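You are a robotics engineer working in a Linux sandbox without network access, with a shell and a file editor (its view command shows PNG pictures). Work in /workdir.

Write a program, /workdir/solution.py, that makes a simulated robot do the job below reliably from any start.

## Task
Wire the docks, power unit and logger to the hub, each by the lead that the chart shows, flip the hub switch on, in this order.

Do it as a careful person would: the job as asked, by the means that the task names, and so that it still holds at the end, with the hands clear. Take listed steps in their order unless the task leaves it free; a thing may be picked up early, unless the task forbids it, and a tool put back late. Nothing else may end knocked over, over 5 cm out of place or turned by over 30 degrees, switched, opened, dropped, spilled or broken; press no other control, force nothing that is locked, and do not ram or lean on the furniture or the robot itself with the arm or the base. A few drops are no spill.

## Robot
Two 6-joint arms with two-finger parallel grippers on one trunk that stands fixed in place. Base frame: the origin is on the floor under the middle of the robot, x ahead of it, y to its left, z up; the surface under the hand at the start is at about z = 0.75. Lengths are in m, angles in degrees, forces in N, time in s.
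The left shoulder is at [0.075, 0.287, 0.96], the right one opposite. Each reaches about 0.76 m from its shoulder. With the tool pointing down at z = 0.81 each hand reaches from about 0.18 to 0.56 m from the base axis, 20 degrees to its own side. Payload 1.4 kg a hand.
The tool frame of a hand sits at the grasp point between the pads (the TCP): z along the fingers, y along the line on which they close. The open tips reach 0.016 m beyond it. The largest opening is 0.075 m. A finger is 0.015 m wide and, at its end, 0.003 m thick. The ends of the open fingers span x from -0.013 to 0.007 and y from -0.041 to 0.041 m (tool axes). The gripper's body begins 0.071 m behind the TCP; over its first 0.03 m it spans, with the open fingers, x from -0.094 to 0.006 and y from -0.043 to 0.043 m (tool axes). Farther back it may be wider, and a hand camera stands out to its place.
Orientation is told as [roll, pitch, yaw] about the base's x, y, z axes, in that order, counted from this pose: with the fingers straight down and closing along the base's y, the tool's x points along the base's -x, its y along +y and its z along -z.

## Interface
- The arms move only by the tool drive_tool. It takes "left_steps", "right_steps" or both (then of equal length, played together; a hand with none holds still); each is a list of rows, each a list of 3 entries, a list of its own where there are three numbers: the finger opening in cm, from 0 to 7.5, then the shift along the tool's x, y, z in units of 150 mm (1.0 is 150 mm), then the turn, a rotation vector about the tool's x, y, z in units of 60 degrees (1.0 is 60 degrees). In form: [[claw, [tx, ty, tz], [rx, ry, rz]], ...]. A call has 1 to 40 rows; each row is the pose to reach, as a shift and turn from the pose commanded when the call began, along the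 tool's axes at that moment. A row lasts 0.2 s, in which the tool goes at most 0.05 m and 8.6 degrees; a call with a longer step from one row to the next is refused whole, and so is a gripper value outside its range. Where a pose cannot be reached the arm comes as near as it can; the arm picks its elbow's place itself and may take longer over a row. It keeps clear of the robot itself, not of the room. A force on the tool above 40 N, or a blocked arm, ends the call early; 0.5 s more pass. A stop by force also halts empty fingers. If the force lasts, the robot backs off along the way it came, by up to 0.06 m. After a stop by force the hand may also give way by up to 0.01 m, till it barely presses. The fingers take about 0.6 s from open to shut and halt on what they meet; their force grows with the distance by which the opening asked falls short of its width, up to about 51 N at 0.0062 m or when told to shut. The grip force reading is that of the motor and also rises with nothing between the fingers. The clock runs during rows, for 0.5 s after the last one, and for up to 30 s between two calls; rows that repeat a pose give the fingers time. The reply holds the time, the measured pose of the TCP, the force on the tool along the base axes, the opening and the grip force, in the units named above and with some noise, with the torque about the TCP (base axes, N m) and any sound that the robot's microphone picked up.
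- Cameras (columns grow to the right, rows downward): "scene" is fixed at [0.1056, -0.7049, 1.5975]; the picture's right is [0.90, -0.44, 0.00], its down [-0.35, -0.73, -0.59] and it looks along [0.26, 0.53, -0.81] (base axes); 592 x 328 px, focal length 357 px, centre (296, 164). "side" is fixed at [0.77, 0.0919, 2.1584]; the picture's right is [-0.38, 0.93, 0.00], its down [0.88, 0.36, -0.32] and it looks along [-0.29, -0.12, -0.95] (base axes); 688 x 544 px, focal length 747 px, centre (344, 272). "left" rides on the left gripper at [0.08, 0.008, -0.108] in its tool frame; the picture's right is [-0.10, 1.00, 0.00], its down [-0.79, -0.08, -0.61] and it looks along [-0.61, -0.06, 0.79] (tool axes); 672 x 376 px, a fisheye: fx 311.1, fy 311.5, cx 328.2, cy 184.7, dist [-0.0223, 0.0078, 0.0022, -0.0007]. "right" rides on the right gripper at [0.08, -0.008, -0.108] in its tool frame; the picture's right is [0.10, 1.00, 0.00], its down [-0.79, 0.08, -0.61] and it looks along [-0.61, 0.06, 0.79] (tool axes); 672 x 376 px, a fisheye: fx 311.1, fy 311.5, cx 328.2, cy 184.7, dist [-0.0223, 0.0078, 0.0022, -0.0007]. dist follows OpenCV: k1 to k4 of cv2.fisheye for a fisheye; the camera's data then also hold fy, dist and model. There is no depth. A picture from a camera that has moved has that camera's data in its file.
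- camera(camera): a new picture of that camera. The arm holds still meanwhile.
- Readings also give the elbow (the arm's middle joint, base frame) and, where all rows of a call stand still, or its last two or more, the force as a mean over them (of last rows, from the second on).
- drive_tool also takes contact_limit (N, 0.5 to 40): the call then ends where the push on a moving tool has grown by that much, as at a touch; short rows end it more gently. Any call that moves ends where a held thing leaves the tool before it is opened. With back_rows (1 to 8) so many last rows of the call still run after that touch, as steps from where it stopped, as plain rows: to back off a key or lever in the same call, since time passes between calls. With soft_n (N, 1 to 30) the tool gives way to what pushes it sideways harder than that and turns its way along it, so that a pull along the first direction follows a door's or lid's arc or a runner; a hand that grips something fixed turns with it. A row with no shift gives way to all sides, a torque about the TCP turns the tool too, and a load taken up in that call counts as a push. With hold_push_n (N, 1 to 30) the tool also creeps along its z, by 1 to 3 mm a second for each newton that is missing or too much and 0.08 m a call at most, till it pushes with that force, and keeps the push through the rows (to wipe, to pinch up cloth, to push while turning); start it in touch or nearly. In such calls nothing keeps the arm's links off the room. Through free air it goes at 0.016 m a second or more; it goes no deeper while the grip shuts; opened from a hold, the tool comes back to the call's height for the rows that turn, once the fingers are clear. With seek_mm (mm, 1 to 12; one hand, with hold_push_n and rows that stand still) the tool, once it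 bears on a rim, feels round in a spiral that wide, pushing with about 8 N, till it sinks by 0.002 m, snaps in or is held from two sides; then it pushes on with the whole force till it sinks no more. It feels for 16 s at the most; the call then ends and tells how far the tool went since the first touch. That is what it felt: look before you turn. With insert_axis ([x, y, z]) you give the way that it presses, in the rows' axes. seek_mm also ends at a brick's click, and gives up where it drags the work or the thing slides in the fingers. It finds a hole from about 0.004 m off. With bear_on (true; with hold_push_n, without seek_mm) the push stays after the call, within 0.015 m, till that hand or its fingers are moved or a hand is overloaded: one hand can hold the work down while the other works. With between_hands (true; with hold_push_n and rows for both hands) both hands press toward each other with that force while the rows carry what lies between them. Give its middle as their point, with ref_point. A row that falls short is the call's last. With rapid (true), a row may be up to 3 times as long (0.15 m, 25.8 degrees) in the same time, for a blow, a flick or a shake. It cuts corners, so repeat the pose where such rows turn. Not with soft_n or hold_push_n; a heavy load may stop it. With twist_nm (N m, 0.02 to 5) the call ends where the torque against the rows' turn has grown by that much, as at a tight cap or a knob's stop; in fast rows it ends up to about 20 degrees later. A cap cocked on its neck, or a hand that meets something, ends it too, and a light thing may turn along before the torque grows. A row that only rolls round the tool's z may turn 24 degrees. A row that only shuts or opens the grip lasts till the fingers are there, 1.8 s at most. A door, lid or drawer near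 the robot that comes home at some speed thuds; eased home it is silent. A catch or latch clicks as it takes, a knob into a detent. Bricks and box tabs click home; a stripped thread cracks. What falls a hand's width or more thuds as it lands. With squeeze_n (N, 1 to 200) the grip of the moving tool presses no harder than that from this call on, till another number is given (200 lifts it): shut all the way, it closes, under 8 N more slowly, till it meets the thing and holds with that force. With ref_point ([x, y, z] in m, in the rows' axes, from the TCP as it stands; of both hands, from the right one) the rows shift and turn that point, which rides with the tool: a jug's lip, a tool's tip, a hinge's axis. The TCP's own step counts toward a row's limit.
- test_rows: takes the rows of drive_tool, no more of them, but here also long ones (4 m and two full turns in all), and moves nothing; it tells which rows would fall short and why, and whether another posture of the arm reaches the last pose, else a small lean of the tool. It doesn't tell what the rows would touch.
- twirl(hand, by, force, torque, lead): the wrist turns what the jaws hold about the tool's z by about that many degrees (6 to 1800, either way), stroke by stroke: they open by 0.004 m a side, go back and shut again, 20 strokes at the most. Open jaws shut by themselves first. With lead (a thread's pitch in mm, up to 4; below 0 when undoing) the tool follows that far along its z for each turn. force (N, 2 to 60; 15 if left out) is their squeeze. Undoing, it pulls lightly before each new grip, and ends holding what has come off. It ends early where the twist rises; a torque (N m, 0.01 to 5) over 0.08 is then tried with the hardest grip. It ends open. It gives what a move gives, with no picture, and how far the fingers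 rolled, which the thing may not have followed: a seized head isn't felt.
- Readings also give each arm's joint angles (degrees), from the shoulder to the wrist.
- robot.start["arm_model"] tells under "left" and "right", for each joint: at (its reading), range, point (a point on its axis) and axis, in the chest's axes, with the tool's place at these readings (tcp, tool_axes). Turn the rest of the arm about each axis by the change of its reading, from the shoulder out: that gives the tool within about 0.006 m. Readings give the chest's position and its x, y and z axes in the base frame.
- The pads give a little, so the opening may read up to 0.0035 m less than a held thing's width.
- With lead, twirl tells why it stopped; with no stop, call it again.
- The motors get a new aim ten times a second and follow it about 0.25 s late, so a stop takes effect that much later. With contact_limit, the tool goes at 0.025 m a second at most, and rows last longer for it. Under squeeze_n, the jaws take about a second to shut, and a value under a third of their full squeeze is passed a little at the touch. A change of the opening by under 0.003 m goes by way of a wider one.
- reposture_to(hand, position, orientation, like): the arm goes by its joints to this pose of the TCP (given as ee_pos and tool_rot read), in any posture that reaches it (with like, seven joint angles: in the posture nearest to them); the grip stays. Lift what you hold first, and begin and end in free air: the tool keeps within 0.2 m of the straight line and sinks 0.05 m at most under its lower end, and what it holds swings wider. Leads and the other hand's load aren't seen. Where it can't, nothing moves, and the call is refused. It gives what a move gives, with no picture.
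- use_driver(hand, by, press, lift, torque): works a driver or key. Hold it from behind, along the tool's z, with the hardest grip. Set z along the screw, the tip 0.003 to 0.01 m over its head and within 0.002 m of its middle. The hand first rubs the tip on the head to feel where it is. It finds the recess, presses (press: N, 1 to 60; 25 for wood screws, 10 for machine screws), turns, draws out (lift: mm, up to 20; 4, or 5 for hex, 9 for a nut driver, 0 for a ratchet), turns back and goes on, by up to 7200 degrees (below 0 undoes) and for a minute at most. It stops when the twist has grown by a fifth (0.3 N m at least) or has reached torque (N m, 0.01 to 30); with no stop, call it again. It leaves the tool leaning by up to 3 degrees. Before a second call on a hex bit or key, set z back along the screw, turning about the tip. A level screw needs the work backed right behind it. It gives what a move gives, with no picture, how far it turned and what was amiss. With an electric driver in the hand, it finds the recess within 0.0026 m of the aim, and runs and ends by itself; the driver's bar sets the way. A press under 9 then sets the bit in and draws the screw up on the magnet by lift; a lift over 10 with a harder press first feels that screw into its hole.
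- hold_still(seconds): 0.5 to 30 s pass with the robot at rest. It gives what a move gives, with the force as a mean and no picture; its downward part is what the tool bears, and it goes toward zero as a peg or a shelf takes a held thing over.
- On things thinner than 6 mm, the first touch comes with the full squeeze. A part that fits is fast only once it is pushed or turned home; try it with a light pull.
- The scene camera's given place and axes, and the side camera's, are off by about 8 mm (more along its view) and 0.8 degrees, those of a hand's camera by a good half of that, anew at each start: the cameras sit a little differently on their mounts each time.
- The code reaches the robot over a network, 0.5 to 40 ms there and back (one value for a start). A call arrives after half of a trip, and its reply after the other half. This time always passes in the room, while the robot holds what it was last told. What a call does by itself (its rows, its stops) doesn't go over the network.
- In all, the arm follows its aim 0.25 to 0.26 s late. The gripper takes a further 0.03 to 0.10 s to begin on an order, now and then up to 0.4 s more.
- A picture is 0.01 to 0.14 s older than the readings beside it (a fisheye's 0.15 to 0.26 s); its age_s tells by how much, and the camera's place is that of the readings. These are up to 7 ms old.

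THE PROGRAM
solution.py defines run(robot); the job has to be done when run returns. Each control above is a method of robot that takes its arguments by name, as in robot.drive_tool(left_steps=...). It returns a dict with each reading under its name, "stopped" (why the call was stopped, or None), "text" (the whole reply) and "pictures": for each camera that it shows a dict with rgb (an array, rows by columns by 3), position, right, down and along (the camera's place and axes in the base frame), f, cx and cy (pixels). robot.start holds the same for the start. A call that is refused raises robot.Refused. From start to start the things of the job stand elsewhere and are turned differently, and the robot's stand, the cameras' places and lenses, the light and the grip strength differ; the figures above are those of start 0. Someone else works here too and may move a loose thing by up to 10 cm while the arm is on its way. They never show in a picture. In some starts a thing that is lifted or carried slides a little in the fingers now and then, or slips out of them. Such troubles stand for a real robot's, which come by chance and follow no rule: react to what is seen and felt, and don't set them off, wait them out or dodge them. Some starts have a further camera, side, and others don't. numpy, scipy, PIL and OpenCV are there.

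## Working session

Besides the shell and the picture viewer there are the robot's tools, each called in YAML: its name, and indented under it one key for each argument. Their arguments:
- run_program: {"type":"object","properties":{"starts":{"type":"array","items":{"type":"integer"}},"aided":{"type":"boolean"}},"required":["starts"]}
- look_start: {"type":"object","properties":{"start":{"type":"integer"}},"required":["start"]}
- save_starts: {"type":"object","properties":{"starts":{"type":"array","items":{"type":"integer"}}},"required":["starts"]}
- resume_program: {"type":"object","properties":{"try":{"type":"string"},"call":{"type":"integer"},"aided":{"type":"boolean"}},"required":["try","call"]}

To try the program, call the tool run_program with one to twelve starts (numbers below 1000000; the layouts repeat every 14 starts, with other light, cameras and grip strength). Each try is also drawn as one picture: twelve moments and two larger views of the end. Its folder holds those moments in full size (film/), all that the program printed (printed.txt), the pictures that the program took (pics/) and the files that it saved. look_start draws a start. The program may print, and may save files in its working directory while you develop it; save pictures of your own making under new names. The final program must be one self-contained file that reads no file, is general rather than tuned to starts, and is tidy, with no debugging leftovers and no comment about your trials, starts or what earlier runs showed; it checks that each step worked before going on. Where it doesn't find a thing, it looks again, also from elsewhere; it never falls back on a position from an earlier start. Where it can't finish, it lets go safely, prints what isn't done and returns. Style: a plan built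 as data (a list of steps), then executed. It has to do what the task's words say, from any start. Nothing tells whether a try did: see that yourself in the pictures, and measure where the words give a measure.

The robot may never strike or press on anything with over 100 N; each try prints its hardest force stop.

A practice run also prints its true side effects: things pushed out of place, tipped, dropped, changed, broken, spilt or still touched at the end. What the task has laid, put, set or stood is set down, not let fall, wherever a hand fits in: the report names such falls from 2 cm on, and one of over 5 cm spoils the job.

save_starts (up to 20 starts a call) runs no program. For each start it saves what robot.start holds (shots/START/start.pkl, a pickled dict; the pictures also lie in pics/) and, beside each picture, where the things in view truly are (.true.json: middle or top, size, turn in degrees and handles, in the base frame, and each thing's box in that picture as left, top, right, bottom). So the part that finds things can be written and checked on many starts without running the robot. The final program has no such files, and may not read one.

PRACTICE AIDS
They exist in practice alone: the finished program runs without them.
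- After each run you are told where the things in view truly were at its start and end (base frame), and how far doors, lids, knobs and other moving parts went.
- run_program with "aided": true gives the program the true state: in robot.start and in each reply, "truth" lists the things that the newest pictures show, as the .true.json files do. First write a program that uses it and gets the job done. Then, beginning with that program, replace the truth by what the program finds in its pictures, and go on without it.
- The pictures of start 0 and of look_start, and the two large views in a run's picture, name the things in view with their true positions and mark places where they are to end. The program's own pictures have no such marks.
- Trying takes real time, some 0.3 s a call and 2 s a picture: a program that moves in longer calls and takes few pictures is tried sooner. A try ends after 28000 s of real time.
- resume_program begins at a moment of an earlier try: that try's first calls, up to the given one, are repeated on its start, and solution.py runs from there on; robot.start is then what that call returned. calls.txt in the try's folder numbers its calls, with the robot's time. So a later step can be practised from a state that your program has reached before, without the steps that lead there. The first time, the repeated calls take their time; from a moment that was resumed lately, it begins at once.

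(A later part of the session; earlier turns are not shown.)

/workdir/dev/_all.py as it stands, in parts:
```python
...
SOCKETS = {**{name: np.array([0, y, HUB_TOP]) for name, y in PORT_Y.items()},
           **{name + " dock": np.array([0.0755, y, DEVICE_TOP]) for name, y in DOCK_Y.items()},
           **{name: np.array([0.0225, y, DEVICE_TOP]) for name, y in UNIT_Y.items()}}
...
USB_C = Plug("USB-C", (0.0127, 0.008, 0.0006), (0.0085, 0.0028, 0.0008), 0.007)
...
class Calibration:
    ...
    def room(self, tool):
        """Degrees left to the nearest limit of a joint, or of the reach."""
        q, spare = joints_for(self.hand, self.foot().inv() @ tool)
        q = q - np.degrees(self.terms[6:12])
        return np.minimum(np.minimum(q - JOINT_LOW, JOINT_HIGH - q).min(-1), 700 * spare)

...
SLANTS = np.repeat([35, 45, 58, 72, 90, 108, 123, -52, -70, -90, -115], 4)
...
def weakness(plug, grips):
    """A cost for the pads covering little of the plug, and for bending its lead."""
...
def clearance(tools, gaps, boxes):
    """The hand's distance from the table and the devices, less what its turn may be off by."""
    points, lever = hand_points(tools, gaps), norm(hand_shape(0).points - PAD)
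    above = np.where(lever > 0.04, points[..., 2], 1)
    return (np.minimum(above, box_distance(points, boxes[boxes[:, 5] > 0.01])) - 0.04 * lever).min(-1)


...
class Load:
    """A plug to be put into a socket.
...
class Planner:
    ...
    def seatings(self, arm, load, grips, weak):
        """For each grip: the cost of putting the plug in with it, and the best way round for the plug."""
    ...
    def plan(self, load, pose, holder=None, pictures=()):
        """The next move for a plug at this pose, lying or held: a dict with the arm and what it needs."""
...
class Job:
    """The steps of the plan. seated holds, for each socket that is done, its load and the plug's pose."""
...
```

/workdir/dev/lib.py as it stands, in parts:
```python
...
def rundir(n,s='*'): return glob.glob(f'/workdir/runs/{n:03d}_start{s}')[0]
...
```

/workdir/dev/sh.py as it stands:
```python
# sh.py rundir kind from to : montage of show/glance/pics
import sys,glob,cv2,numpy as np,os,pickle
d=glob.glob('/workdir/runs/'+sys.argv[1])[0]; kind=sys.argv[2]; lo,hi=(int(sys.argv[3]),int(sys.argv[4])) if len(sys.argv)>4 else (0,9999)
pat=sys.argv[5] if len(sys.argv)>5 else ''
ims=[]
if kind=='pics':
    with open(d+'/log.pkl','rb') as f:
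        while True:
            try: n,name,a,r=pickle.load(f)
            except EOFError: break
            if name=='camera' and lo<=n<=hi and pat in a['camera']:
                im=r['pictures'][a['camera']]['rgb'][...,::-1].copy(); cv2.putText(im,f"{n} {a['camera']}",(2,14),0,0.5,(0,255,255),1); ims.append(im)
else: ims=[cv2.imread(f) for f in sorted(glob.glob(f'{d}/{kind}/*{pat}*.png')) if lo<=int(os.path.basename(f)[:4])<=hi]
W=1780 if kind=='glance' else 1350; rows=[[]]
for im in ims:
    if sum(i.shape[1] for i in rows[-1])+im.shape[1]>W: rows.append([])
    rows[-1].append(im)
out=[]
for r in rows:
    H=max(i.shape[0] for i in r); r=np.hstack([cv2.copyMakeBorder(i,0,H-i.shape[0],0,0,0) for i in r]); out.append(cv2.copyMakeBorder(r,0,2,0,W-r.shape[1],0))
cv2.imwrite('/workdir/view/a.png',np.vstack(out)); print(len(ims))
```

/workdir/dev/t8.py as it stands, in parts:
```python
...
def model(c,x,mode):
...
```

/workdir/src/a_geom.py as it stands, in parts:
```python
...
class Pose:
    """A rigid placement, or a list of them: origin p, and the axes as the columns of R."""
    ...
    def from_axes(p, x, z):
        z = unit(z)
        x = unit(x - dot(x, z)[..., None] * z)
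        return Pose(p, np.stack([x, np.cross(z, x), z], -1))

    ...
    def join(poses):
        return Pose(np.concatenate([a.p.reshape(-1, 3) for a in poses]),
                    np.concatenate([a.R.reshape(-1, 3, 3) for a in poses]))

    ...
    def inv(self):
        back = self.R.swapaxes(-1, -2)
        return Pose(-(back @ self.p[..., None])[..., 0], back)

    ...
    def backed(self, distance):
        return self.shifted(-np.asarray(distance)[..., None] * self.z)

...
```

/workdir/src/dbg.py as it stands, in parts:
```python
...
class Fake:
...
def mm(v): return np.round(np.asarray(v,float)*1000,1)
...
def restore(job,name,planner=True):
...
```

run_program:
  starts: [0,1,2,4,6,7]

```text
start 0: the program ran to its end; ended at 1466 s after 1248 calls; force stops 0; side effects: none; picture: runs/028_start0/film.png
truly, at the start (base frame, m): red lead middle [0.281, 0.067, 0.752]; red plug middle [0.269, -0.095, 0.754], turned 171.0 degrees; red plug middle [0.273, 0.229, 0.754], turned 2.0 degrees; yellow lead middle [0.307, -0.35, 0.752]; yellow plug middle [0.306, -0.185, 0.754], turned 1.0 degrees; yellow plug middle [0.31, -0.514, 0.754], turned -179.0 degrees; green lead middle [0.294, 0.172, 0.754]; green plug middle [0.256, 0.012, 0.755], turned 166.0 degrees; green plug middle [0.333, 0.331, 0.754], turned -14.0 degrees; blue lead middle [0.386, -0.348, 0.752]; blue plug middle [0.379, -0.184, 0.754], turned 2.0 degrees; blue plug middle [0.391, -0.512, 0.754], turned -178.0 degrees; black lead middle [0.319, 0.084, 0.753]; black plug middle [0.31, -0.081, 0.755], turned 177.0 degrees; black plug middle [0.329, 0.249, 0.755], turned -3.0 degrees; white lead middle [0.43, -0.282, 0.753]
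truly, at the end (base frame, m): red lead middle [0.542, -0.003, 0.874]; red plug middle [0.488, -0.039, 0.791], turned 0.0 degrees; red plug middle [0.563, 0.06, 0.793], turned 2.0 degrees; yellow lead middle [0.542, -0.103, 0.828]; yellow plug middle [0.487, -0.073, 0.792], turned 2.0 degrees; yellow plug middle [0.563, -0.04, 0.792], turned 2.0 degrees; green lead middle [0.524, -0.156, 0.846]; green plug middle [0.485, -0.107, 0.793], turned -180.0 degrees; green plug middle [0.564, -0.14, 0.793], turned 179.0 degrees; blue lead middle [0.534, -0.193, 0.875]; blue plug middle [0.487, -0.141, 0.791], turned 180.0 degrees; blue plug middle [0.564, -0.24, 0.793], turned 2.0 degrees; black lead middle [0.499, 0.097, 0.86]; black plug middle [0.488, -0.005, 0.791], turned 108.0 degrees; black plug middle [0.51, 0.185, 0.791], turned 31.0 degrees; white lead middle [0.398, -0.225, 0.754]
failed at 11 the white plug did not get into the socket DATA
calls 1248 time 1705 cpu 240 MB 411

start 1: the program ran to its end; ended at 2889 s after 2431 calls; force stops 4, the hardest at 42 N; side effects: none; picture: runs/028_start1/film.png
truly, at the start (base frame, m): red lead middle [0.334, 0.072, 0.752]; red plug middle [0.334, -0.092, 0.754], turned -180.0 degrees; red plug middle [0.333, 0.237, 0.754], turned 0.0 degrees; yellow lead middle [0.293, -0.284, 0.752]; yellow plug middle [0.281, -0.119, 0.754], turned 4.0 degrees; yellow plug middle [0.306, -0.447, 0.754], turned -176.0 degrees; green lead middle [0.295, 0.143, 0.752]; green plug middle [0.308, -0.021, 0.754], turned -176.0 degrees; green plug middle [0.283, 0.307, 0.754], turned 4.0 degrees; blue lead middle [0.383, -0.231, 0.752]; blue plug middle [0.378, -0.066, 0.754], turned 2.0 degrees; blue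 plug middle [0.387, -0.395, 0.754], turned -178.0 degrees; black lead middle [0.414, 0.185, 0.753]; black plug middle [0.418, 0.02, 0.755], turned -179.0 degrees; black plug middle [0.412, 0.351, 0.755], turned 1.0 degrees; white lead middle [0.443, -0.345, 0.753]
truly, at the end (base frame, m): red lead middle [0.534, -0.055, 0.847]; red plug middle [0.488, -0.039, 0.791], turned -2.0 degrees; red plug middle [0.564, 0.043, 0.79], turned -1.0 degrees; yellow lead middle [0.531, -0.01, 0.815]; yellow plug middle [0.488, -0.073, 0.791], turned 1.0 degrees; yellow plug middle [0.563, -0.04, 0.793], turned 3.0 degrees; green lead middle [0.568, -0.128, 0.822]; green plug middle [0.489, -0.107, 0.791], turned -180.0 degrees; green plug middle [0.564, -0.14, 0.793], turned -178.0 degrees; blue lead middle [0.527, -0.196, 0.827]; blue plug middle [0.486, -0.14, 0.793], turned -1.0 degrees; blue plug middle [0.564, -0.24, 0.793], turned -1.0 degrees; black lead middle [0.462, 0.006, 0.805]; black plug middle [0.487, -0.005, 0.791], turned 16.0 degrees; black plug middle [0.382, -0.014, 0.757], turned 32.0 degrees; white lead middle [0.455, -0.152, 0.798]
failed at 10 the black plug did not get into the socket power unit
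failed at 11 the white plug did not get into the socket DATA
calls 2431 time 3431 cpu 539 MB 449

start 2: the program ran to its end; ended at 2674 s after 2419 calls; force stops 1, the hardest at 40 N; side effects: none; picture: runs/028_start2/film.png
truly, at the start (base frame, m): red lead middle [0.317, 0.222, 0.752]; red plug middle [0.365, 0.065, 0.754], turned -163.0 degrees; red plug middle [0.27, 0.378, 0.754], turned 14.0 degrees; yellow lead middle [0.251, -0.175, 0.752]; yellow plug middle [0.265, -0.011, 0.754], turned -5.0 degrees; yellow plug middle [0.238, -0.339, 0.754], turned 175.0 degrees; green lead middle [0.306, 0.115, 0.753]; green plug middle [0.312, -0.05, 0.754], turned -178.0 degrees; green plug middle [0.31, 0.279, 0.755], turned -3.0 degrees; blue lead middle [0.33, -0.307, 0.752]; blue plug middle [0.336, -0.142, 0.754], turned -2.0 degrees; blue plug middle [0.323, -0.471, 0.754], turned 178.0 degrees; black lead middle [0.428, 0.124, 0.753]; black plug middle [0.405, -0.039, 0.755], turned 172.0 degrees; black plug middle [0.452, 0.288, 0.755], turned -8.0 degrees; white lead middle [0.417, -0.269, 0.753]
truly, at the end (base frame, m): red lead middle [0.493, 0.11, 0.811]; red plug middle [0.488, 0.011, 0.791], turned 1.0 degrees; red plug middle [0.412, 0.218, 0.76], turned 91.0 degrees; yellow lead middle [0.527, 0.011, 0.822]; yellow plug middle [0.488, -0.023, 0.791], turned 1.0 degrees; yellow plug middle [0.563, 0.011, 0.792], turned 178.0 degrees; green lead middle [0.58, -0.128, 0.867]; green plug middle [0.588, -0.181, 0.791], turned 172.0 degrees; green plug middle [0.563, -0.09, 0.792], turned 0.0 degrees; blue lead middle [0.549, -0.137, 0.812]; blue plug middle [0.488, -0.09, 0.792], turned 0.0 degrees; blue plug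 middle [0.563, -0.19, 0.792], turned -1.0 degrees; black lead middle [0.484, 0.129, 0.8]; black plug middle [0.488, 0.045, 0.791], turned 165.0 degrees; black plug middle [0.38, 0.216, 0.755], turned 4.0 degrees; white lead middle [0.435, -0.163, 0.798]
failed at 6 the red plug did not get into the socket red dock
failed at 10 the black plug did not get into the socket power unit
failed at 12 the white plug did not get into the socket logger
calls 2419 time 3322 cpu 470 MB 540

start 4: the program ran to its end; ended at 1938 s after 1725 calls; force stops 0; side effects: none; picture: runs/028_start4/film.png
truly, at the start (base frame, m): red lead middle [0.416, 0.067, 0.754]; red plug middle [0.354, -0.085, 0.754], turned 160.0 degrees; red plug middle [0.467, 0.222, 0.754], turned -15.0 degrees; yellow lead middle [0.383, -0.378, 0.752]; yellow plug middle [0.382, -0.213, 0.754], turned 1.0 degrees; yellow plug middle [0.385, -0.542, 0.754], turned -179.0 degrees; green lead middle [0.29, 0.105, 0.752]; green plug middle [0.292, -0.06, 0.754], turned -180.0 degrees; green plug middle [0.29, 0.269, 0.754], turned 0.0 degrees; blue lead middle [0.291, -0.241, 0.752]; blue plug middle [0.251, -0.081, 0.754], turned 14.0 degrees; blue plug middle [0.329, -0.4, 0.754], turned -166.0 degrees; black lead middle [0.427, 0.167, 0.753]; black plug middle [0.441, 0.003, 0.755], turned -174.0 degrees; black plug middle [0.429, 0.332, 0.755], turned -4.0 degrees; white lead middle [0.445, -0.36, 0.753]
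truly, at the end (base frame, m): red lead middle [0.529, 0.001, 0.812]; red plug middle [0.488, -0.039, 0.791], turned -180.0 degrees; red plug middle [0.563, 0.06, 0.792], turned -180.0 degrees; yellow lead middle [0.457, -0.137, 0.792]; yellow plug middle [0.489, -0.074, 0.792], turned 0.0 degrees; yellow plug middle [0.327, -0.123, 0.758], turned -112.0 degrees; green lead middle [0.553, -0.155, 0.824]; green plug middle [0.488, -0.107, 0.791], turned 180.0 degrees; green plug middle [0.564, -0.14, 0.792], turned -1.0 degrees; blue lead middle [0.517, -0.18, 0.847]; blue plug middle [0.489, -0.141, 0.791], turned 180.0 degrees; blue plug middle [0.563, -0.24, 0.792], turned 0.0 degrees; black lead middle [0.495, 0.072, 0.834]; black plug middle [0.51, 0.185, 0.791], turned 120.0 degrees; white lead middle [0.408, -0.097, 0.765]; white plug middle [0.343, -0.015, 0.759], turned 20.0 degrees
failed at 2 the yellow plug did not get into the socket yellow dock
failed at 11 the white plug did not get into the socket DATA
calls 1725 time 2411 cpu 329 MB 444

start 6: the program ran to its end; ended at 2207 s after 1933 calls; force stops 0; side effects: ww white lead a is still touched; picture: runs/028_start6/film.png
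truly, at the start (base frame, m): red lead middle [0.312, 0.044, 0.752]; red plug middle [0.32, -0.119, 0.754], turned -173.0 degrees; red plug middle [0.309, 0.208, 0.754], turned 2.0 degrees; yellow lead middle [0.337, -0.246, 0.754]; yellow plug middle [0.396, -0.093, 0.754], turned -19.0 degrees; yellow plug middle [0.29, -0.402, 0.754], turned 168.0 degrees; green lead middle [0.339, 0.122, 0.752]; green plug middle [0.344, -0.042, 0.754], turned -172.0 degrees; green plug middle [0.352, 0.285, 0.754], turned -6.0 degrees; blue lead middle [0.321, -0.346, 0.752]; blue plug middle [0.305, -0.182, 0.754], turned 10.0 degrees; blue plug middle [0.314, -0.51, 0.754], turned 171.0 degrees; black lead middle [0.47, 0.065, 0.753]; black plug middle [0.469, -0.101, 0.755], turned 179.0 degrees; black plug middle [0.472, 0.23, 0.755], turned -1.0 degrees; white lead middle [0.467, -0.403, 0.753]
truly, at the end (base frame, m): red lead middle [0.608, -0.069, 0.85]; red plug middle [0.538, -0.088, 0.791], turned -1.0 degrees; red plug middle [0.612, 0.011, 0.793], turned 1.0 degrees; yellow lead middle [0.562, -0.126, 0.809]; yellow plug middle [0.539, -0.123, 0.792], turned -1.0 degrees; yellow plug middle [0.612, -0.089, 0.792], turned 178.0 degrees; green lead middle [0.608, -0.207, 0.845]; green plug middle [0.54, -0.157, 0.793], turned -179.0 degrees; green plug middle [0.613, -0.189, 0.792], turned 0.0 degrees; blue lead middle [0.501, -0.194, 0.79]; blue plug middle [0.538, -0.19, 0.791], turned -179.0 degrees; blue plug middle [0.414, -0.106, 0.755], turned 18.0 degrees; black lead middle [0.538, 0.053, 0.813]; black plug middle [0.537, -0.054, 0.791], turned 76.0 degrees; white lead middle [0.424, -0.401, 0.754]; white plug middle [0.428, -0.249, 0.757], turned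 -135.0 degrees
failed at 8 the blue plug did not get into the socket blue dock
failed at 11 the white plug did not get into the socket DATA
calls 1933 time 2570 cpu 382 MB 491

start 7: the program ran to its end; ended at 2424 s after 1989 calls; force stops 0; side effects: none; picture: runs/028_start7/film.png
truly, at the start (base frame, m): red lead middle [0.452, 0.1, 0.752]; red plug middle [0.41, -0.059, 0.754], turned 166.0 degrees; red plug middle [0.491, 0.259, 0.754], turned -14.0 degrees; yellow lead middle [0.46, -0.307, 0.753]; yellow plug middle [0.45, -0.142, 0.754], turned 9.0 degrees; yellow plug middle [0.503, -0.466, 0.754], turned -171.0 degrees; green lead middle [0.313, 0.02, 0.752]; green plug middle [0.289, -0.143, 0.754], turned 171.0 degrees; green plug middle [0.338, 0.182, 0.754], turned -9.0 degrees; blue lead middle [0.348, -0.313, 0.752]; blue plug middle [0.361, -0.149, 0.754], turned -5.0 degrees; blue plug middle [0.334, -0.477, 0.754], turned 175.0 degrees; black lead middle [0.437, 0.107, 0.754]; black plug middle [0.474, -0.054, 0.755], turned -169.0 degrees; black plug middle [0.407, 0.269, 0.755], turned 9.0 degrees; white lead middle [0.463, -0.415, 0.753]
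truly, at the end (base frame, m): red lead middle [0.618, -0.067, 0.826]; red plug middle [0.538, -0.088, 0.791], turned 0.0 degrees; red plug middle [0.611, 0.011, 0.793], turned 1.0 degrees; yellow lead middle [0.494, -0.176, 0.794]; yellow plug middle [0.539, -0.123, 0.792], turned 0.0 degrees; yellow plug middle [0.373, -0.219, 0.758], turned -43.0 degrees; green lead middle [0.582, -0.212, 0.846]; green plug middle [0.535, -0.156, 0.793], turned 180.0 degrees; green plug middle [0.613, -0.189, 0.792], turned 0.0 degrees; blue lead middle [0.612, -0.233, 0.857]; blue plug middle [0.538, -0.19, 0.791], turned 1.0 degrees; blue plug middle [0.613, -0.289, 0.792], turned -180.0 degrees; black lead middle [0.591, -0.089, 0.821]; black plug middle [0.554, -0.084, 0.789], turned 42.0 degrees; black plug middle [0.538, -0.054, 0.791], turned 149.0 degrees; white lead middle [0.435, -0.082, 0.762]
failed at 2 the yellow plug did not get into the socket yellow dock
failed at 10 the black plug did not get into the socket power unit
failed at 11 the white plug did not get into the socket DATA
calls 1989 time 2566 cpu 466 MB 493
```

```bash
cd /workdir; sort -k6 -n /tmp/mem.log | awk '{print $4,$8,$9}' | sort -n | tail -2; cat > dev/sm.py <<'EOF'
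import sys,glob,re,collections
for d in sorted(glob.glob(f'/workdir/runs/{int(sys.argv[1]):03d}_start*')):
    print(d.split('/')[-1]); out=[];cur=None
    for l in open(d+'/notes.txt'):
        m=re.match(r'\[(\d+) (\d+)s\] (.*)',l)
        if not m: continue
        n,t,x=m.groups()
        if x.startswith('====='): cur=[x.split()[1]+':'+' '.join(x.split()[3:5])+f'@{n}']; out.append(cur)
        elif cur is None: continue
        elif x.startswith('search'): cur.append('s')
        elif x.startswith('inspect'): cur.append('i')
        elif x.startswith('gap'): cur.append('G')
        elif x.startswith('taken'): cur.append('H')
        elif x.startswith('press'): cur.append('p')
        elif x.startswith('home'): cur.append('h')
        elif 'heard' in x: cur.append('!' if 'snap' in x else '<'+x.split('heard:')[1].strip()[:10]+'>')
        elif x.startswith('TROUBLE'):
            k=[v for key,v in (('no side','gap'),('no longer','moved'),('not found','lost'),('no way was','noplan'),('no free way','noway'),('cannot go','obstr'),('no room','noroom'),('turned in','turned'),('did not go','miss'),('left the tool','slip'),('blocked','blocked'),('force','FORCE'),('view','view')) if key in x]
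            cur.append(f'[{k[0] if k else x[8:40]} {n}]')
        elif x.startswith('FAILED'): cur.append(' FAILED')
        elif 'robot:' in x and ('leant' in x or 'struck' in x or 'bump' in x): cur.append(f'<LEAN {n}>')
    for c in out[1:]:
        s=''.join(c[1:])
        if len(sys.argv)>2 or not re.fullmatch(r's+i{1,2}GH?ph*!h?',s): print('  ',c[0],s[:330])
EOF
python3 dev/sm.py 28
```

```text
2215 1769 1.55
2217 1767 1.32
028_start0
   2:yellow USB-C@128 siG[gap 146]siGHph!h
   7:blue USB-A@508 sisiGp!h
   8:blue USB-C@564 siiGHH[turned 632][gap 653]ph!h
   9:black barrel@692 siG[turned 727]HHp!h
   10:black barrel@792 siG[turned 821]HHpph!h
   11:white USB-B@916 siiGH[turned 969][noroom 978][noplan 981]siG[gap 1031]H[turned 1068][noplan 1071]siG[gap 1123][gap 1146][noroom 1155][noplan 1158]siiGH[turned 1223][noroom 1232] FAILED
028_start1
   2:yellow USB-C@128 siGH[turned 178]HHph!h
   4:green USB-C@291 siG[noway 320]Hphhphhphhphhphhphh[miss 477]p!h
   5:red USB-A@510 siG[turned 543]HHph!h
   6:red USB-C@620 sssiG[gap 650]siG[gap 677]siGHpph!h
   7:blue USB-A@771 siG[noway 796][noway 802]HHp!h
   8:blue USB-C@873 siG[noroom 901]H[noway 928][noway 934]siG[gap 966]siGH<pop>pphphphphph[miss 1137][turned 1149][gap 1170]siiiiG[gap 1213]siGHHpph!h
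   9:black barrel@1338 siG[turned 1371]HH[turned 1425]Hsiii[FORCE 1474]siG[gap 1499]siG[turned 1535]HHph!h
   10:black barrel@1614 siiiiiissiiiiG[FORCE 1673][FORCE 1680][FORCE 1687][gap 1700]siiG[gap 1729]sii[noplan 1743]siiiiG[gap 1773]siiiiiisiiiiiisiiiiisiisiiiisiiiiisiiiiii[lost 1905]si[noway 1917]siiiiiisiiiiiisi[moved 1971]siiisiG[gap 2010]siiiiiisiiiiiisiiissiG[noroom 2104] FAILED
   11:white USB-B@2120 siiiGH[turned 2182][noplan 2185][noplan 2188]siGH[turned 2254][noplan 2257][noplan 2260]siGH[turned 2326][noplan 2329][noplan 2332]siisiGH[turned 2409][noplan 2412][noplan 2415] FAILED
028_start2
   2:yellow USB-C@131 siG[gap 153]siGHphhphhphhphhphhphh[miss 344]phhhphhphhphhphhphh[miss 494]HHsiiisiiiissiGHph!h
   4:green USB-C@701 si[noway 712]siG[gap 734]siGH<pop>pph!h
   6:red USB-C@888 siiG[noway 920][noway 926][noway 932][noway 938]siGHH[turned 1023][FORCE 1036]phhphhhphhphhphhphh[miss 1184]siG[gap 1216]siG[noway 1250][noway 1256][noway 1262][noway 1268] FAILED
   7:blue USB-A@1282 siG[noway 1305][noway 1311][noway 1317][noway 1323]siG[slip 1355]siGHphhhph!h
   8:blue USB-C@1458 siGHH[turned 1533]HHppppph!h
   9:black barrel@1674 siiiiiisiiGHph!h
   10:black barrel@1779 siiG[turned 1815][noway 1819][noway 1824][noway 1827][noway 1832][noway 1838][noway 1842]siG[obstr 1884][noplan 1887][noplan 1890][noplan 1893]si[obstr 1915] FAILED
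   11:white USB-B@1922 siiiG[gap 1948]siii[obstr 1967]siii[obstr 1986]siG[gap 2009]siG[gap 2034]siiG[gap 2062]siG[gap 2087]siGHph!h
   12:white USB-B@2165 siiiiiisi[obstr 2202]siG[noroom 2235][noroom 2246][noplan 2249][noplan 2252]siG[noroom 2294][gap 2317][gap 2342][noroom 2353]siG[noroom 2397][noplan 2400][noplan 2403] FAILED
028_start4
   2:yellow USB-C@128 siiG[noplan 153][noplan 156][noplan 159][noplan 162]siG[noway 199][noway 205][noway 211][noway 217]siG[noway 250][noway 256][noway 262][noway 268] FAILED
   5:red USB-A@414 siG[gap 434]siG[gap 453]siGH[turned 510]HHpppppph!h
   6:red USB-C@661 siGHpph!h
   7:blue USB-A@752 siGpppph!h
   8:blue USB-C@848 siiG[gap 869]siG[gap 890]siGHH[turned 962]HH[turned 1008]siGHpppppp[miss 1168]pppppph!h
   9:black barrel@1281 siG[turned 1313][noplan 1316][noplan 1319][noplan 1322]siGp!h
   10:black barrel@1390 siG[noway 1419][noway 1425]Hp!h
   11:white USB-B@1475 siGH[turned 1529][noplan 1532][noplan 1535]siG[noroom 1575][noroom 1584]H[turned 1619]siG[noroom 1659][noplan 1662][noplan 1665][noplan 1668]siG[noroom 1706][noplan 1709] FAILED
028_start6
   2:yellow USB-C@134 siiG[noroom 163]H[noway 190][noway 196]siG[gap 226]siGHph!h
   3:green USB-A@300 siGphhhhphh!h
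   6:red USB-C@507 siiG[noroom 536][noplan 539][noplan 542][noplan 545]siG[noway 584][noway 590][noway 596][noway 602]siGHph!h
   8:blue USB-C@737 siG[gap 775]H[noway 806][noway 812][noway 820]siGH[turned 880]phhphhhphh[turned 960]HHsiG[noroom 1042]H[noway 1069][noway 1075]siG[gap 1111]siG[gap 1134] FAILED
   9:black barrel@1143 siiiiiisiiiiiisiGp!h
   10:black barrel@1239 siG[noway 1266][turned 1278]HH[noway 1330]siiGphhhphhhh[turned 1434][noroom 1443][noplan 1446][noplan 1449]siG[gap 1481]siiiiisiiiisi[noway 1528]siG[noway 1559]ph!h
   11:white USB-B@1598 siisiiGHH[turned 1685][noplan 1688][noplan 1691]siG[gap 1725]siG[noroom 1758][noroom 1767][noplan 1770][noplan 1773]siG[noroom 1813]H[obstr 1844][noroom 1853]siGH[turned 1921] FAILED FAILED
028_start7
   2:yellow USB-C@131 si[noway 142]siG[noplan 163][noplan 166][noplan 169][noplan 172]siG[noplan 200][noplan 203][noplan 206][noplan 209]siG[noplan 239][noplan 242][noplan 245] FAILED
   5:red USB-A@385 siG[turned 416]HHpph!h
   6:red USB-C@505 siGHH[turned 570]HH[noway 614]siGHph!h
   7:blue USB-A@689 siG[noway 712][noway 718][noway 724][noway 730]siGHHph!h
   8:blue USB-C@830 siiGHHph!h
   10:black barrel@969 [noway 974]siiiiiisiii[noway 1015][noway 1021]siiiiiisiiiiiisiiiiiisiiisiiiissiiii[lost 1144]siiiiiisiii[noplan 1184]siiiiisiiiiiisiiisiiisiiiiiisiiiisiiii[lost 1309]siiiiiisiiiiiisiiiissiiisi[noway 1401]siiiiiisiiisiiiiissiiiiiisisii[lost 1504]s[noway 1515]siiiiisiiiiiisssiiiisiiiiiisiiiiii[lost 1624]siiiiiis[noway 1654]siiiiii
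   11:white USB-B@1778 siG[noroom 1802]H[noroom 1836][noplan 1839]siG[noroom 1877][noplan 1880][noplan 1883][noplan 1886]siG[noroom 1924][noplan 1927][noplan 1930][noplan 1933]siG[noroom 1973] FAILED
```

View /workdir/runs/028_start0/film.png

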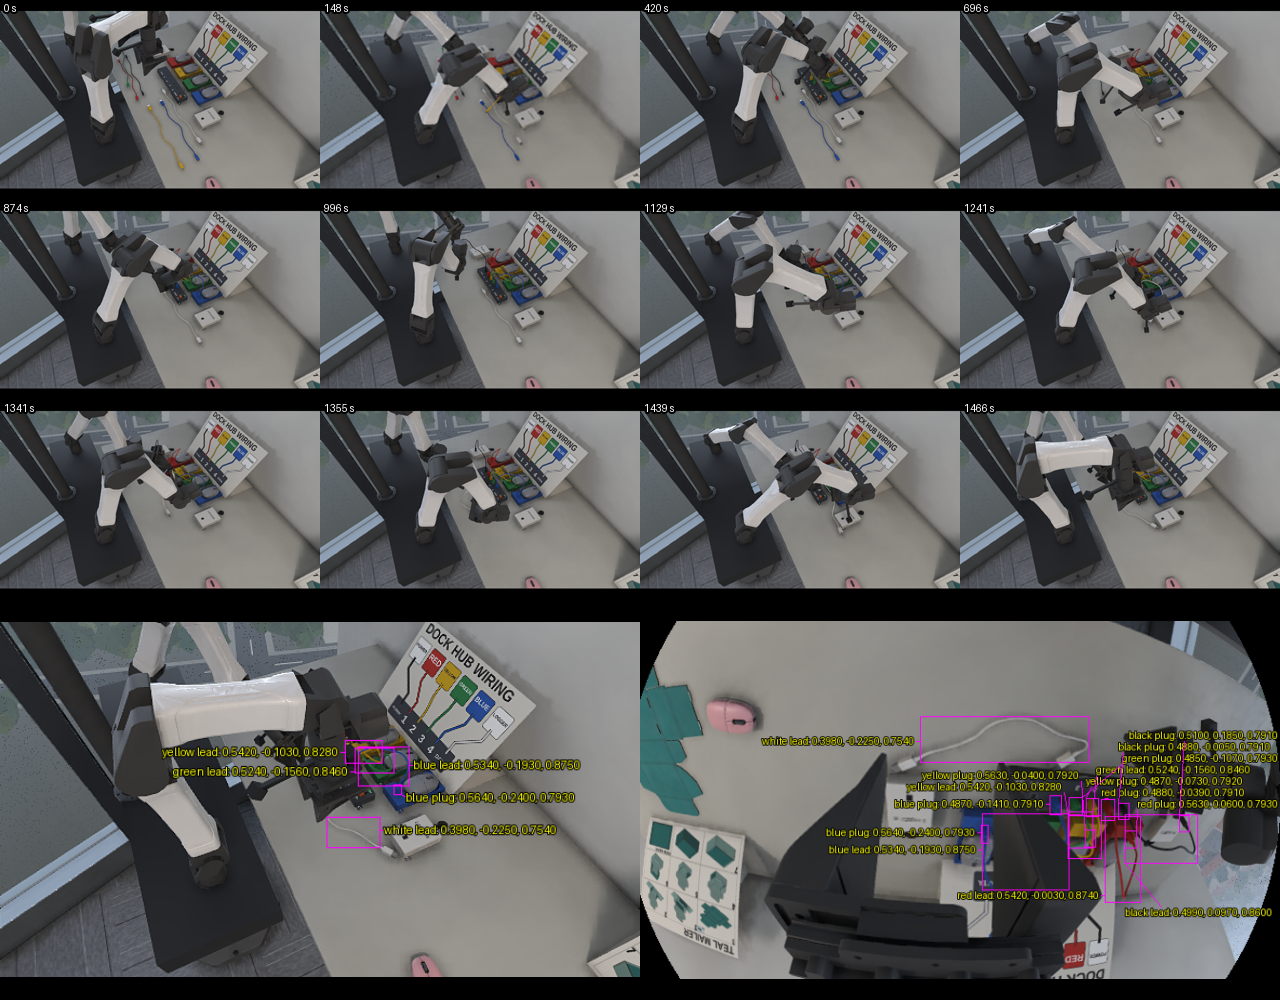

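```bash
cd /workdir && cat > dev/n.sh <<'EOF'
#!/bin/bash
# n.sh run start from to [exclude]
awk -v a=$3 -v b=$4 '{n=substr($1,2)+0} n>=a&&n<=b' /workdir/runs/$(printf %03d $1)_start$2/notes.txt | sed -E 's/^\[([0-9]+) [0-9]+s\]/\1/; s/  +/ /g; s/\(([-0-9.]+)\)/\1/g' | grep -Ev "${5:-settle|zzzz}" | cut -c1-${6:-190}
EOF
chmod +x dev/n.sh; dev/n.sh 28 4 128 212; echo; dev/n.sh 28 7 131 166; echo; dev/n.sh 28 7 700 720
```

```text
128 ===== 2 plug_in yellow USB-C yellow dock
128 left travel [-203.9 418.8 247.3] 17 1.8 [0. 0.] 0.0
130 right travel [ -99.8 -168.3 173. ] 9 0.9 [0. 0.] 0.0
133 search yellow [ -96.1 -194.1 0. ] (34, 0.77) [(45, [-44.0, -157.0, 4.0]), (30, [31.0, -124.0, 4.0]), (12, [12.0, -124.0, 102.0])]
133 right travel [ -24.1 -177.8 77.2] 0 0.7 [0. 0.] 0.0
136 inspect USB-C [ -48.6 -158.6 4.4] yaw 111.3 dip -1.4 roll -0.5 [118, 107, 77] [[0.86, 0.56]] (44, 0.81)
136 right travel [ -43.4 -130.4 78.5] 5 0.5 [0. 0.] 0.0
139 inspect USB-C [ -48.3 -160. 10.2] yaw 111.8 dip 22.1 roll 48.0 [223, 132, 210] [[0.8, 0.56], [0.83, 0.6]] (45, 0.73)
139 plan right 0 10.8 start 3.9 seat 6.9 4
139 right travel [ -34.1 -179.2 77.4] 4 0.8 [0. 0.] 0.0
142 pregrasp [ -48.2 -159.3 11.1] yaw 113.5 dip 22.6 roll 54.4 [0.78 0.64] grip slant 64.0 [ 2.1 0.6 -15.7] 28.2
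150 at grasp [ 1.1 -0.5 1.1]mm [-0.1 -0.2 -0.1]deg
151 gap 7.0
153 TROUBLE no way was found to bring the yellow plug to its socket
156 TROUBLE no way was found to bring the yellow plug to its socket
159 TROUBLE no way was found to bring the yellow plug to its socket
162 TROUBLE no way was found to bring the yellow plug to its socket
165 right travel [-133.8 -141.1 74.4] 3 0.5 [0. 0.] 0.0
172 right travel [-128. -190.6 175.3] 1 0.5 [0. 0.] 0.0
175 search yellow [-147.9 -179.3 0. ] (52, 0.83) [(66, [-146.0, -172.0, 4.0])]
175 right travel [-157.1 -154.6 79.7] 0 0.8 [0. 0.] 0.0
178 inspect USB-C [-149.9 -172.7 10.9] yaw 112.8 dip 3.5 roll -48.4 [110, 154, 108] [[0.81, 0.57], [0.81, 0.61]] (41, 0.72)
178 plan left 1 10.5 start 3.0 seat 1.5 6 ('left', (-90, 0, 3.0), (45, 1, -23.0), 0.0, 3.3, 0.7)
178 right travel [-197.5 -239.9 250.7] 5 1.1 [0. 0.] 0.0
180 left travel [-179.1 -147.3 71.7] 99 2.5 [0. 0.] 0.0
183 pregrasp [-150. -172. 10.3] yaw 115.0 dip 7.6 roll -47.8 [0.79 0.6 ] grip slant 90.0 [-2.5 2.2 2.8] 19.9
193 at grasp [-1. -0.1 0.5]mm [-0.2 -0.2 0. ]deg
194 gap 7.0
196 plan left 1 8.9 start 1.7 seat 1.5 1 ('left', (0, 0, -13.0), (45, 1, -23.0), 0.1, 3.0, 0.7)
196 left travel [-88.3 130.4 137.5] 30 2.1 [0. 0.] 0.0
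197 test: left hand would fall short: row 25, 26, 27, 28, 29, 30, 31, 32, 33, 34, 35, 36 (row 25: joint 6 at its end (1 is at the shoulder); short by 0.005 m and 171.0 de
197 left travel [-88.3 130.4 137.5] 83 2.2 [0. 0.] 0.0
198 test: left hand would fall short: row 25, 26, 27, 28, 29, 30, 31, 32, 33, 34, 35, 36 (row 25: joint 4 at its end (1 is at the shoulder); short by 0.01 m and 333.0 deg
198 left travel [-88.3 130.4 137.5] 97 3.0 [0. 0.] 0.3
199 test: left hand would fall short: row 27, 28, 29, 30, 31, 32, 33, 34, 35, 36, 37 (row 27: joint 6 at its end (1 is at the shoulder); short by 0.001 m and 175.0 degree
199 TROUBLE the left arm has no free way
202 plan left 1 9.3 start 1.7 seat 1.5 2 ('left', (0, 0, -13.0), (45, 1, -23.0), 0.1, 3.4, 0.7)
202 left travel [-81.6 222.3 119.5] 15 2.6 [0. 0.] 0.1
203 test: left hand would fall short: row 24, 25, 26, 27, 28, 29, 30, 31, 32, 33, 34, 35, 36 (row 24: joint 6 at its end (1 is at the shoulder); short by 0.007 m and 175.
203 left travel [-81.6 222.3 119.5] 89 3.7 [0. 0.] 0.5
204 test: left hand would fall short: row 25, 26, 27, 28, 29, 30, 31, 32, 33, 34, 35, 36, 37 (row 25: joint 6 at its end (1 is at the shoulder); short by 0.004 m and 162.
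204 left travel [-81.6 222.3 119.5] 65 5.2 [0. 0.] 1.2
205 test: left hand would fall short: row 24, 25, 26, 27, 28, 29, 30, 31, 32, 33, 34, 35, 36 (row 24: joint 6 at its end (1 is at the shoulder); short by 0.006 m and 182.
205 TROUBLE the left arm has no free way
208 plan left 1 9.5 start 1.7 seat 1.5 2 ('left', (0, 0, -13.0), (45, 1, -23.0), 0.1, 3.5, 0.7)
208 left travel [-138.4 127.3 178.3] 46 2.6 [0. 0.1] 0.1
209 test: left hand would fall short: row 24, 25, 26, 27, 28, 29, 30, 31, 32, 33, 34, 35 (row 24: joint 6 at its end (1 is at the shoulder); short by 0.005 m and 166.0 de
209 left travel [-138.4 127.3 178.3] 21 4.3 [0. 0.1] 1.0
210 test: left hand would fall short: row 24, 25, 26, 27, 28, 29, 30, 31, 32, 33, 34, 35 (row 24: joint 6 at its end (1 is at the shoulder); short by 0.006 m and 166.0 de
210 left travel [-138.4 127.3 178.3] 87 3.5 [0. 0.1] 0.2
211 test: left hand would fall short: row 27, 28, 29, 30, 31, 32, 33, 34, 35, 36, 37, 38 (row 27: joint 6 at its end (1 is at the shoulder); short by 0.005 m and 182.0 de
211 TROUBLE the left arm has no free way

131 ===== 2 plug_in yellow USB-C yellow dock
131 left travel [-244.3 466.2 247.7] 35 2.0 [0. 0.] 0.0
133 right travel [ -45.3 -177.3 171.2] 7 0.9 [0. 0.] 0.0
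136 search yellow [ -34.3 -215.1 0. ] (50, 0.86) [(33, [90.0, -88.0, 15.0]), (27, [88.0, 1.0, 4.0]), (26, [28.0, -187.0, 4.0]), (12, [41.0, 102.0, 4.0])]
136 right travel [ 57.8 -59.5 153. ] 14 0.8 [0. 0.] 0.0
139 inspect USB-C [ 50.4 -112. 46.1] yaw -138.2 dip 25.7 roll -10.4 [-35, 6, 3] [[-0.02, 0.39]] (17, 0.74)
139 right travel [ 75.5 -39.1 89. ] 17 1.7 [0. 0.] 0.0
140 test: right hand would fall short: row 25 (row 25: the arm can't take that pose from this posture; short by 0.006 m and 350.0 degrees; another posture of the arm reac
140 right travel [ 75.5 -39.1 89. ] 42 1.9 [0. 0.] 0.0
141 test: right hand would fall short: row 24, 25, 26, 27, 28, 29, 30, 31, 32 (row 24: joint 4 at its end (1 is at the shoulder); short by 0.009 m and 327.0 degrees; anot
141 right travel [ 75.5 -39.1 89. ] 8 2.8 [0. 0.] 0.5
142 test: right hand would fall short: row 24 (row 24: joint 4 at its end (1 is at the shoulder); short by 0.007 m and 342.0 degrees; another posture of the arm reaches t
142 TROUBLE the right arm has no free way
145 right travel [ -36.1 -170.9 168.4] 4 0.7 [0. 0.] 0.0
148 search yellow [ -34.3 -215.1 0. ] (28, 0.88) [(37, [22.0, -192.0, 4.0]), (34, [89.0, -90.0, 18.0]), (25, [59.0, -62.0, 73.0]), (25, [85.0, -7.0, 4.0])]
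148 right travel [ 10.2 -163.3 76.5] 6 1.2 [0. 0.] 0.0
151 inspect USB-C [ 23.2 -191.9 9.3] yaw 116.7 dip 6.4 roll 4.7 [119, 125, 82] [[0.25, 0.44], [0.85, 0.51]] (46, 0.75)
151 plan right 1 11.4 start 1.0 seat 5.5 3 ('right', (123, 1, -1.0), (58, 2, -25.0), 0.6, 1.8, 0.6)
151 right travel [ -27.6 -215.9 63.6] 4 0.7 [0. 0.] 0.0
154 pregrasp [ 21.9 -190.7 10.3] yaw 125.6 dip 14.7 roll 8.1 [0.51 0.46] grip slant 123.0 [ 0.4 4.3 -1.5] 28.1
160 at grasp [-2.5 1.2 -3.8]mm [ 0. 0.9 -0.2]deg
161 gap 7.0
163 TROUBLE no way was found to bring the yellow plug to its socket
166 TROUBLE no way was found to bring the yellow plug to its socket

700 pregrasp [-177.6 -9.7 5.2] yaw -4.3 dip -2.0 roll 0.4 [0.91 0.61] grip slant 58.0 [ -0.1 5. -16.8] 30.9
706 at grasp [-0.7 0.7 0.8]mm [ 0.1 -0.1 -0.1]deg
707 gap 14.9
709 plan right 0 5.5 start 0.3 seat 5.2 0
709 right travel [ -0. -64.4 100.5] 34 3.4 [0. 0.5] 0.5
710 test: right hand would fall short: row 24, 25, 26, 27 (row 24: joint 6 at its end (1 is at the shoulder); short by 0.012 m and 138.0 degrees; another posture of the a
710 right travel [ -0. -64.4 100.5] 1 12.3 [0. 6.5] 6.5
711 test: right hand would fall short: row 24, 25, 26, 27 (row 24: joint 6 at its end (1 is at the shoulder); short by 0.004 m and 140.0 degrees; another posture of the a
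711 right travel [ -0. -64.4 100.5] 7 20.7 [ 0. 12.5] 12.5
712 test: right hand would fall short: row 25, 26, 27, 28 (row 25: joint 6 at its end (1 is at the shoulder); short by 0.004 m and 140.0 degrees; another posture of the a
712 TROUBLE the right arm has no free way
715 plan right 0 16.8 start 0.3 seat 16.5 0
715 right travel [ -0. -64.4 100.5] 101 33.6 [ 0. 21.5] 21.5
716 test: right hand would fall short: row 24, 25, 26, 27 (row 24: joint 6 at its end (1 is at the shoulder); short by 0.001 m and 140.0 degrees; another posture of the a
716 right travel [ -0. -64.4 100.5] 5 42.1 [ 0. 27.5] 27.5
717 test: right hand would fall short: row 24, 25, 26, 27 (row 24: joint 6 at its end (1 is at the shoulder); short by 0.005 m and 139.0 degrees; another posture of the a
717 right travel [ -0. -64.4 100.5] 2 51.2 [ 0. 33.5] 33.5
718 test: right hand would fall short: row 25, 26, 27, 28 (row 25: joint 6 at its end (1 is at the shoulder); short by 0.004 m and 140.0 degrees; another posture of the a
718 TROUBLE the right arm has no free way
```

```bash
cd /workdir/dev && cat > y7.py <<'EOF'
from lib import *
job=Job(Fake(7)); restore(job,glob.glob(rundir(28,7)+'/state_2_*')[0])
load=Load(job.rig,'yellow',USB_C,'yellow dock'); load.far=SOCKETS['2']+0.035*Z; load.fast=True
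P=job.planner; a=job.arms['right']
weak=weakness(USB_C,P.grips)
for h,arm in job.arms.items():
    c,k=P.seatings(arm,load,P.grips,weak); print(h); print(c[:16].min(1).reshape(4,4).round(1))
    for r in range(12):
        T=load.seats@P.grips[r,4]; print(r,SLANTS[r],arm.model.room(T).round(),arm.model.room(T.backed(.06)).round(),mm(clearance(T,0.02,job.rig.boxes)),end=' | ')
    print()
g=P.grips[25,15]; load.pose=g.inv(); a.load=load
try: P.plan(load,Pose.from_axes([0,-0.2,0.06],Y,X),a)
except Trouble as e: print(e)
EOF
python3 y7.py; cd ..; dev/n.sh 28 0 916 1070 'settle|travel|watch|at grasp' 200; python3 dev/sh.py 028_start0 show 916 1160
```

```text
left
[[inf inf inf inf]
 [inf inf inf inf]
 [ 5. inf  5. inf]
 [inf inf inf inf]]
0 35 [ -37. -162.] [ -25. -187.] [ 10.7 -37.5] | 1 35 [ -57. -147.] [ -53. -168.] [7.1 7.1] | 2 35 [-162.  -37.] [-187.  -25.] [-37.5  10.7] | 3 35 [-147.  -57.] [-168.  -53.] [7.1 7.1] | 4 45 [ -14. -185.] [   3. -213.] [ 10.5 -45.1] | 5 45 [ -41. -166.] [ -35. -189.] [6.6 6.6] | 6 45 [-185.  -14.] [-213.    3.] [-45.1  10.5] | 7 45 [-166.  -41.] [-189.  -35.] [6.6 6.6] | 8 58 [  13. -212.] [  34. -244.] [ 10.6 -45. ] | 9 58 [ -22. -189.] [ -14. -216.] [-1.9 -3.5] | 10 58 [-212.   13.] [-244.   34.] [-45.   10.6] | 11 58 [-189.  -22.] [-216.  -14.] [-3.5 -1.9] | 
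right
[[1.3 inf 1.3 inf]
 [2.9 inf 2.9 inf]
 [7.6 inf 7.6 inf]
 [inf inf inf inf]]
0 35 [  39. -102.] [  53. -130.] [ 10.7 -37.5] | 1 35 [-66.  -9.] [-84. -12.] [7.1 7.1] | 2 35 [-102.   39.] [-130.   53.] [-37.5  10.7] | 3 35 [ -9. -66.] [-12. -84.] [7.1 7.1] | 4 45 [  54. -127.] [  52. -158.] [ 10.5 -45.1] | 5 45 [-81.  -2.] [-101.   -5.] [6.6 6.6] | 6 45 [-127.   54.] [-158.   52.] [-45.1  10.5] | 7 45 [ -2. -81.] [  -5. -101.] [6.6 6.6] | 8 58 [  49. -155.] [  46. -189.] [ 10.6 -45. ] | 9 58 [-101.    6.] [-124.   -0.] [-1.9 -3.5] | 10 58 [-155.   49.] [-189.   46.] [-45.   10.6] | 11 58 [   6. -101.] [  -0. -124.] [-3.5 -1.9] | 
plan right 1 11.4 start 0.5 seat 5.5 1 ('right', ((0), 0, (-13.0)), ((58), (2), (-25.0)), (0.6), (2.3), (0.6))
916 ===== 11 plug_in white USB-B DATA
921 search white [-160. 0. 0.] (54, 0.87) [(27, [-66.0, -29.0, 8.0]), (22, [-48.0, -360.0, 6.0]), (11, [166.0, 524.0, 6.0]), (11, [-268.0, -350.0, 6.0])]
924 inspect USB-B [-68. -27.4 6.8] yaw 3.3 dip -1.1 roll -0.0 [105, 105, 84] [[0.73, 0.64]] (57, 0.85)
927 inspect USB-B [-68.1 -27.1 6.1] yaw 3.2 dip -0.4 roll -1.3 [153, 153, 111] [[0.73, 0.63], [-0.0, 0.56]] (99, 0.79)
927 plan right 1 7.1 start 0.6 seat 1.7 1 ('right', (-90, 3, -1.0), (58, 0, -23.0), 0.0, 2.4, 0.4)
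930 pregrasp [-67.9 -26.4 6.3] yaw 3.3 dip -0.3 roll 0.0 [0.7 0.63] grip slant 90.0 [-0. 1.9 -1. ] 29.9
939 gap 13.8
941 plan right 1 7.0 start 0.5 seat 1.7 1 ('right', (0, 0, -13.0), (58, 0, -23.0), 0.0, 2.5, 0.4)
947 measure right 13.8 [ 0.3 0.3 -0. ] [-0.1 -2.4 2.8] slant 92.0 [-12, -13, -15] [[-0.8, 0.51], [0.41, 0.66]] [(82, 0.8), (93, 0.91)] [-0.8 0.4 0.6] [0.5 0.1 0.9]
947 handover [inf 8.2 5.8 5. 4.6 5. 5.4 inf inf inf inf inf inf inf inf inf inf inf] 4
955 taken 10.8 [-0.6 -0.3 -0.3]mm [-0. -0. 0.1]deg
958 plan left 0 1.9 start 0.4 seat 1.6 0
969 measure left 10.8 [-20.2 -0.5 0.7] [-2.8 81.3 -1.4] slant 139.0 [-34, 18, -20] [[-0.99, 0.6], [0.15, 0.55]] [(51, 0.54), (45, 0.6)] [ 0.1 -0.4 -0. ] [-0. -0. -0.]
969 TROUBLE the white plug has turned in the fingers
972 plan left 1 8.0 start 0.4 seat 2.7 1 ('left', (0, 0, -13.0), (45, 3, -23.0), 0.5, 1.9, 0.6)
978 measure left 10.8 [ 3.6 1.2 -27.7] [ 6.2 8.7 -1.4] slant 148.0 [6, 35, 41] [[0.12, 0.45], [-1.0, 0.29]] [(17, 0.5), (35, 0.71)] [0. 0. 0.] [0.1 0.5 0.2]
978 handover [inf inf inf inf inf inf inf inf inf inf inf inf inf inf inf inf inf inf] 4
978 TROUBLE there is no room on the plug for the other hand
981 TROUBLE no way was found to bring the white plug to its socket
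991 robot: left hand out of reach, approached as far as the arm can: row 1 (row 1: the arm can't take that pose from this posture; short by 0.0 m and 3.0 degrees)
996 search white [-147.8 -103.7 0. ] (60, 0.92) [(48, [-151.0, -106.0, 6.0]), (26, [-302.0, 60.0, 6.0]), (24, [-331.0, 166.0, 28.0]), (20, [-315.0, 92.0, 6.0])]
999 inspect USB-B [-151.2 -103.7 6.9] yaw 3.7 dip 0.3 roll -4.2 [79, 56, 40] [[0.34, 0.58], [-0.01, 0.49]] (84, 0.82)
999 plan right 1 6.9 start 0.5 seat 1.8 1 ('right', (-90, 3, -1.0), (58, 0, -23.0), 0.0, 2.2, 0.4)
1004 pregrasp [-151.2 -102.8 6.6] yaw 3.6 dip -0.1 roll -0.6 [0.62 0.61] grip slant 90.0 [-0.1 2. -1. ] 29.9
1011 gap 13.8
1013 plan right 1 6.6 start 0.5 seat 1.8 1 ('right', (0, 0, -13.0), (58, 0, -23.0), 0.0, 2.0, 0.4)
1019 measure right 13.8 [ 1.1 -0. -1.2] [ 1. -1.4 1.1] slant 91.0 [-34, -35, -33] [[-0.36, 0.46], [-0.55, 0.29]] [(54, 0.92), (0, 0.0)] [-0.2 0.1 0.1] [0. 0. 0.]
1019 handover [inf 7.7 5.4 4.6 4.1 4.1 5.2 5.6 inf inf inf inf inf inf inf inf inf inf] 4
1031 TROUBLE the fingers are 0.0 mm apart, which is no side of the plug
1036 plan right 1 6.5 start 0.6 seat 1.5 1 ('right', (0, 0, -13.0), (58, 0, -21.0), 0.2, 1.8, 0.3)
1042 measure right 13.8 [-1.2 0.1 -2.5] [ -0.7 -23.2 -0.9] slant 115.0 [-63, -61, -62] [[-0.73, 0.47], [-0.08, 0.22]] [(32, 0.94), (0, 0.0)] [-0. 0.1 0.2] [0. 0. 0.]
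1042 handover [inf 7.5 5.5 5.1 5.4 inf inf inf inf inf inf inf inf inf inf inf inf inf] 5
1054 taken 11.3 [1.6 4.5 0.1]mm [-4.2 2.8 3.6]deg
1057 plan left 0 2.3 start 0.6 seat 1.8 0
1068 measure left 10.8 [ -3.8 0.2 -18.7] [-0.6 80.8 -2. ] slant 139.0 [-49, 15, 14] [[-0.99, 0.5], [-0.32, 0.55]] [(53, 0.52), (52, 0.68)] [ 0.5 -0.2 0.3] [0.2 0.8 0.2]
1068 TROUBLE the white plug has turned in the fingers
16
```

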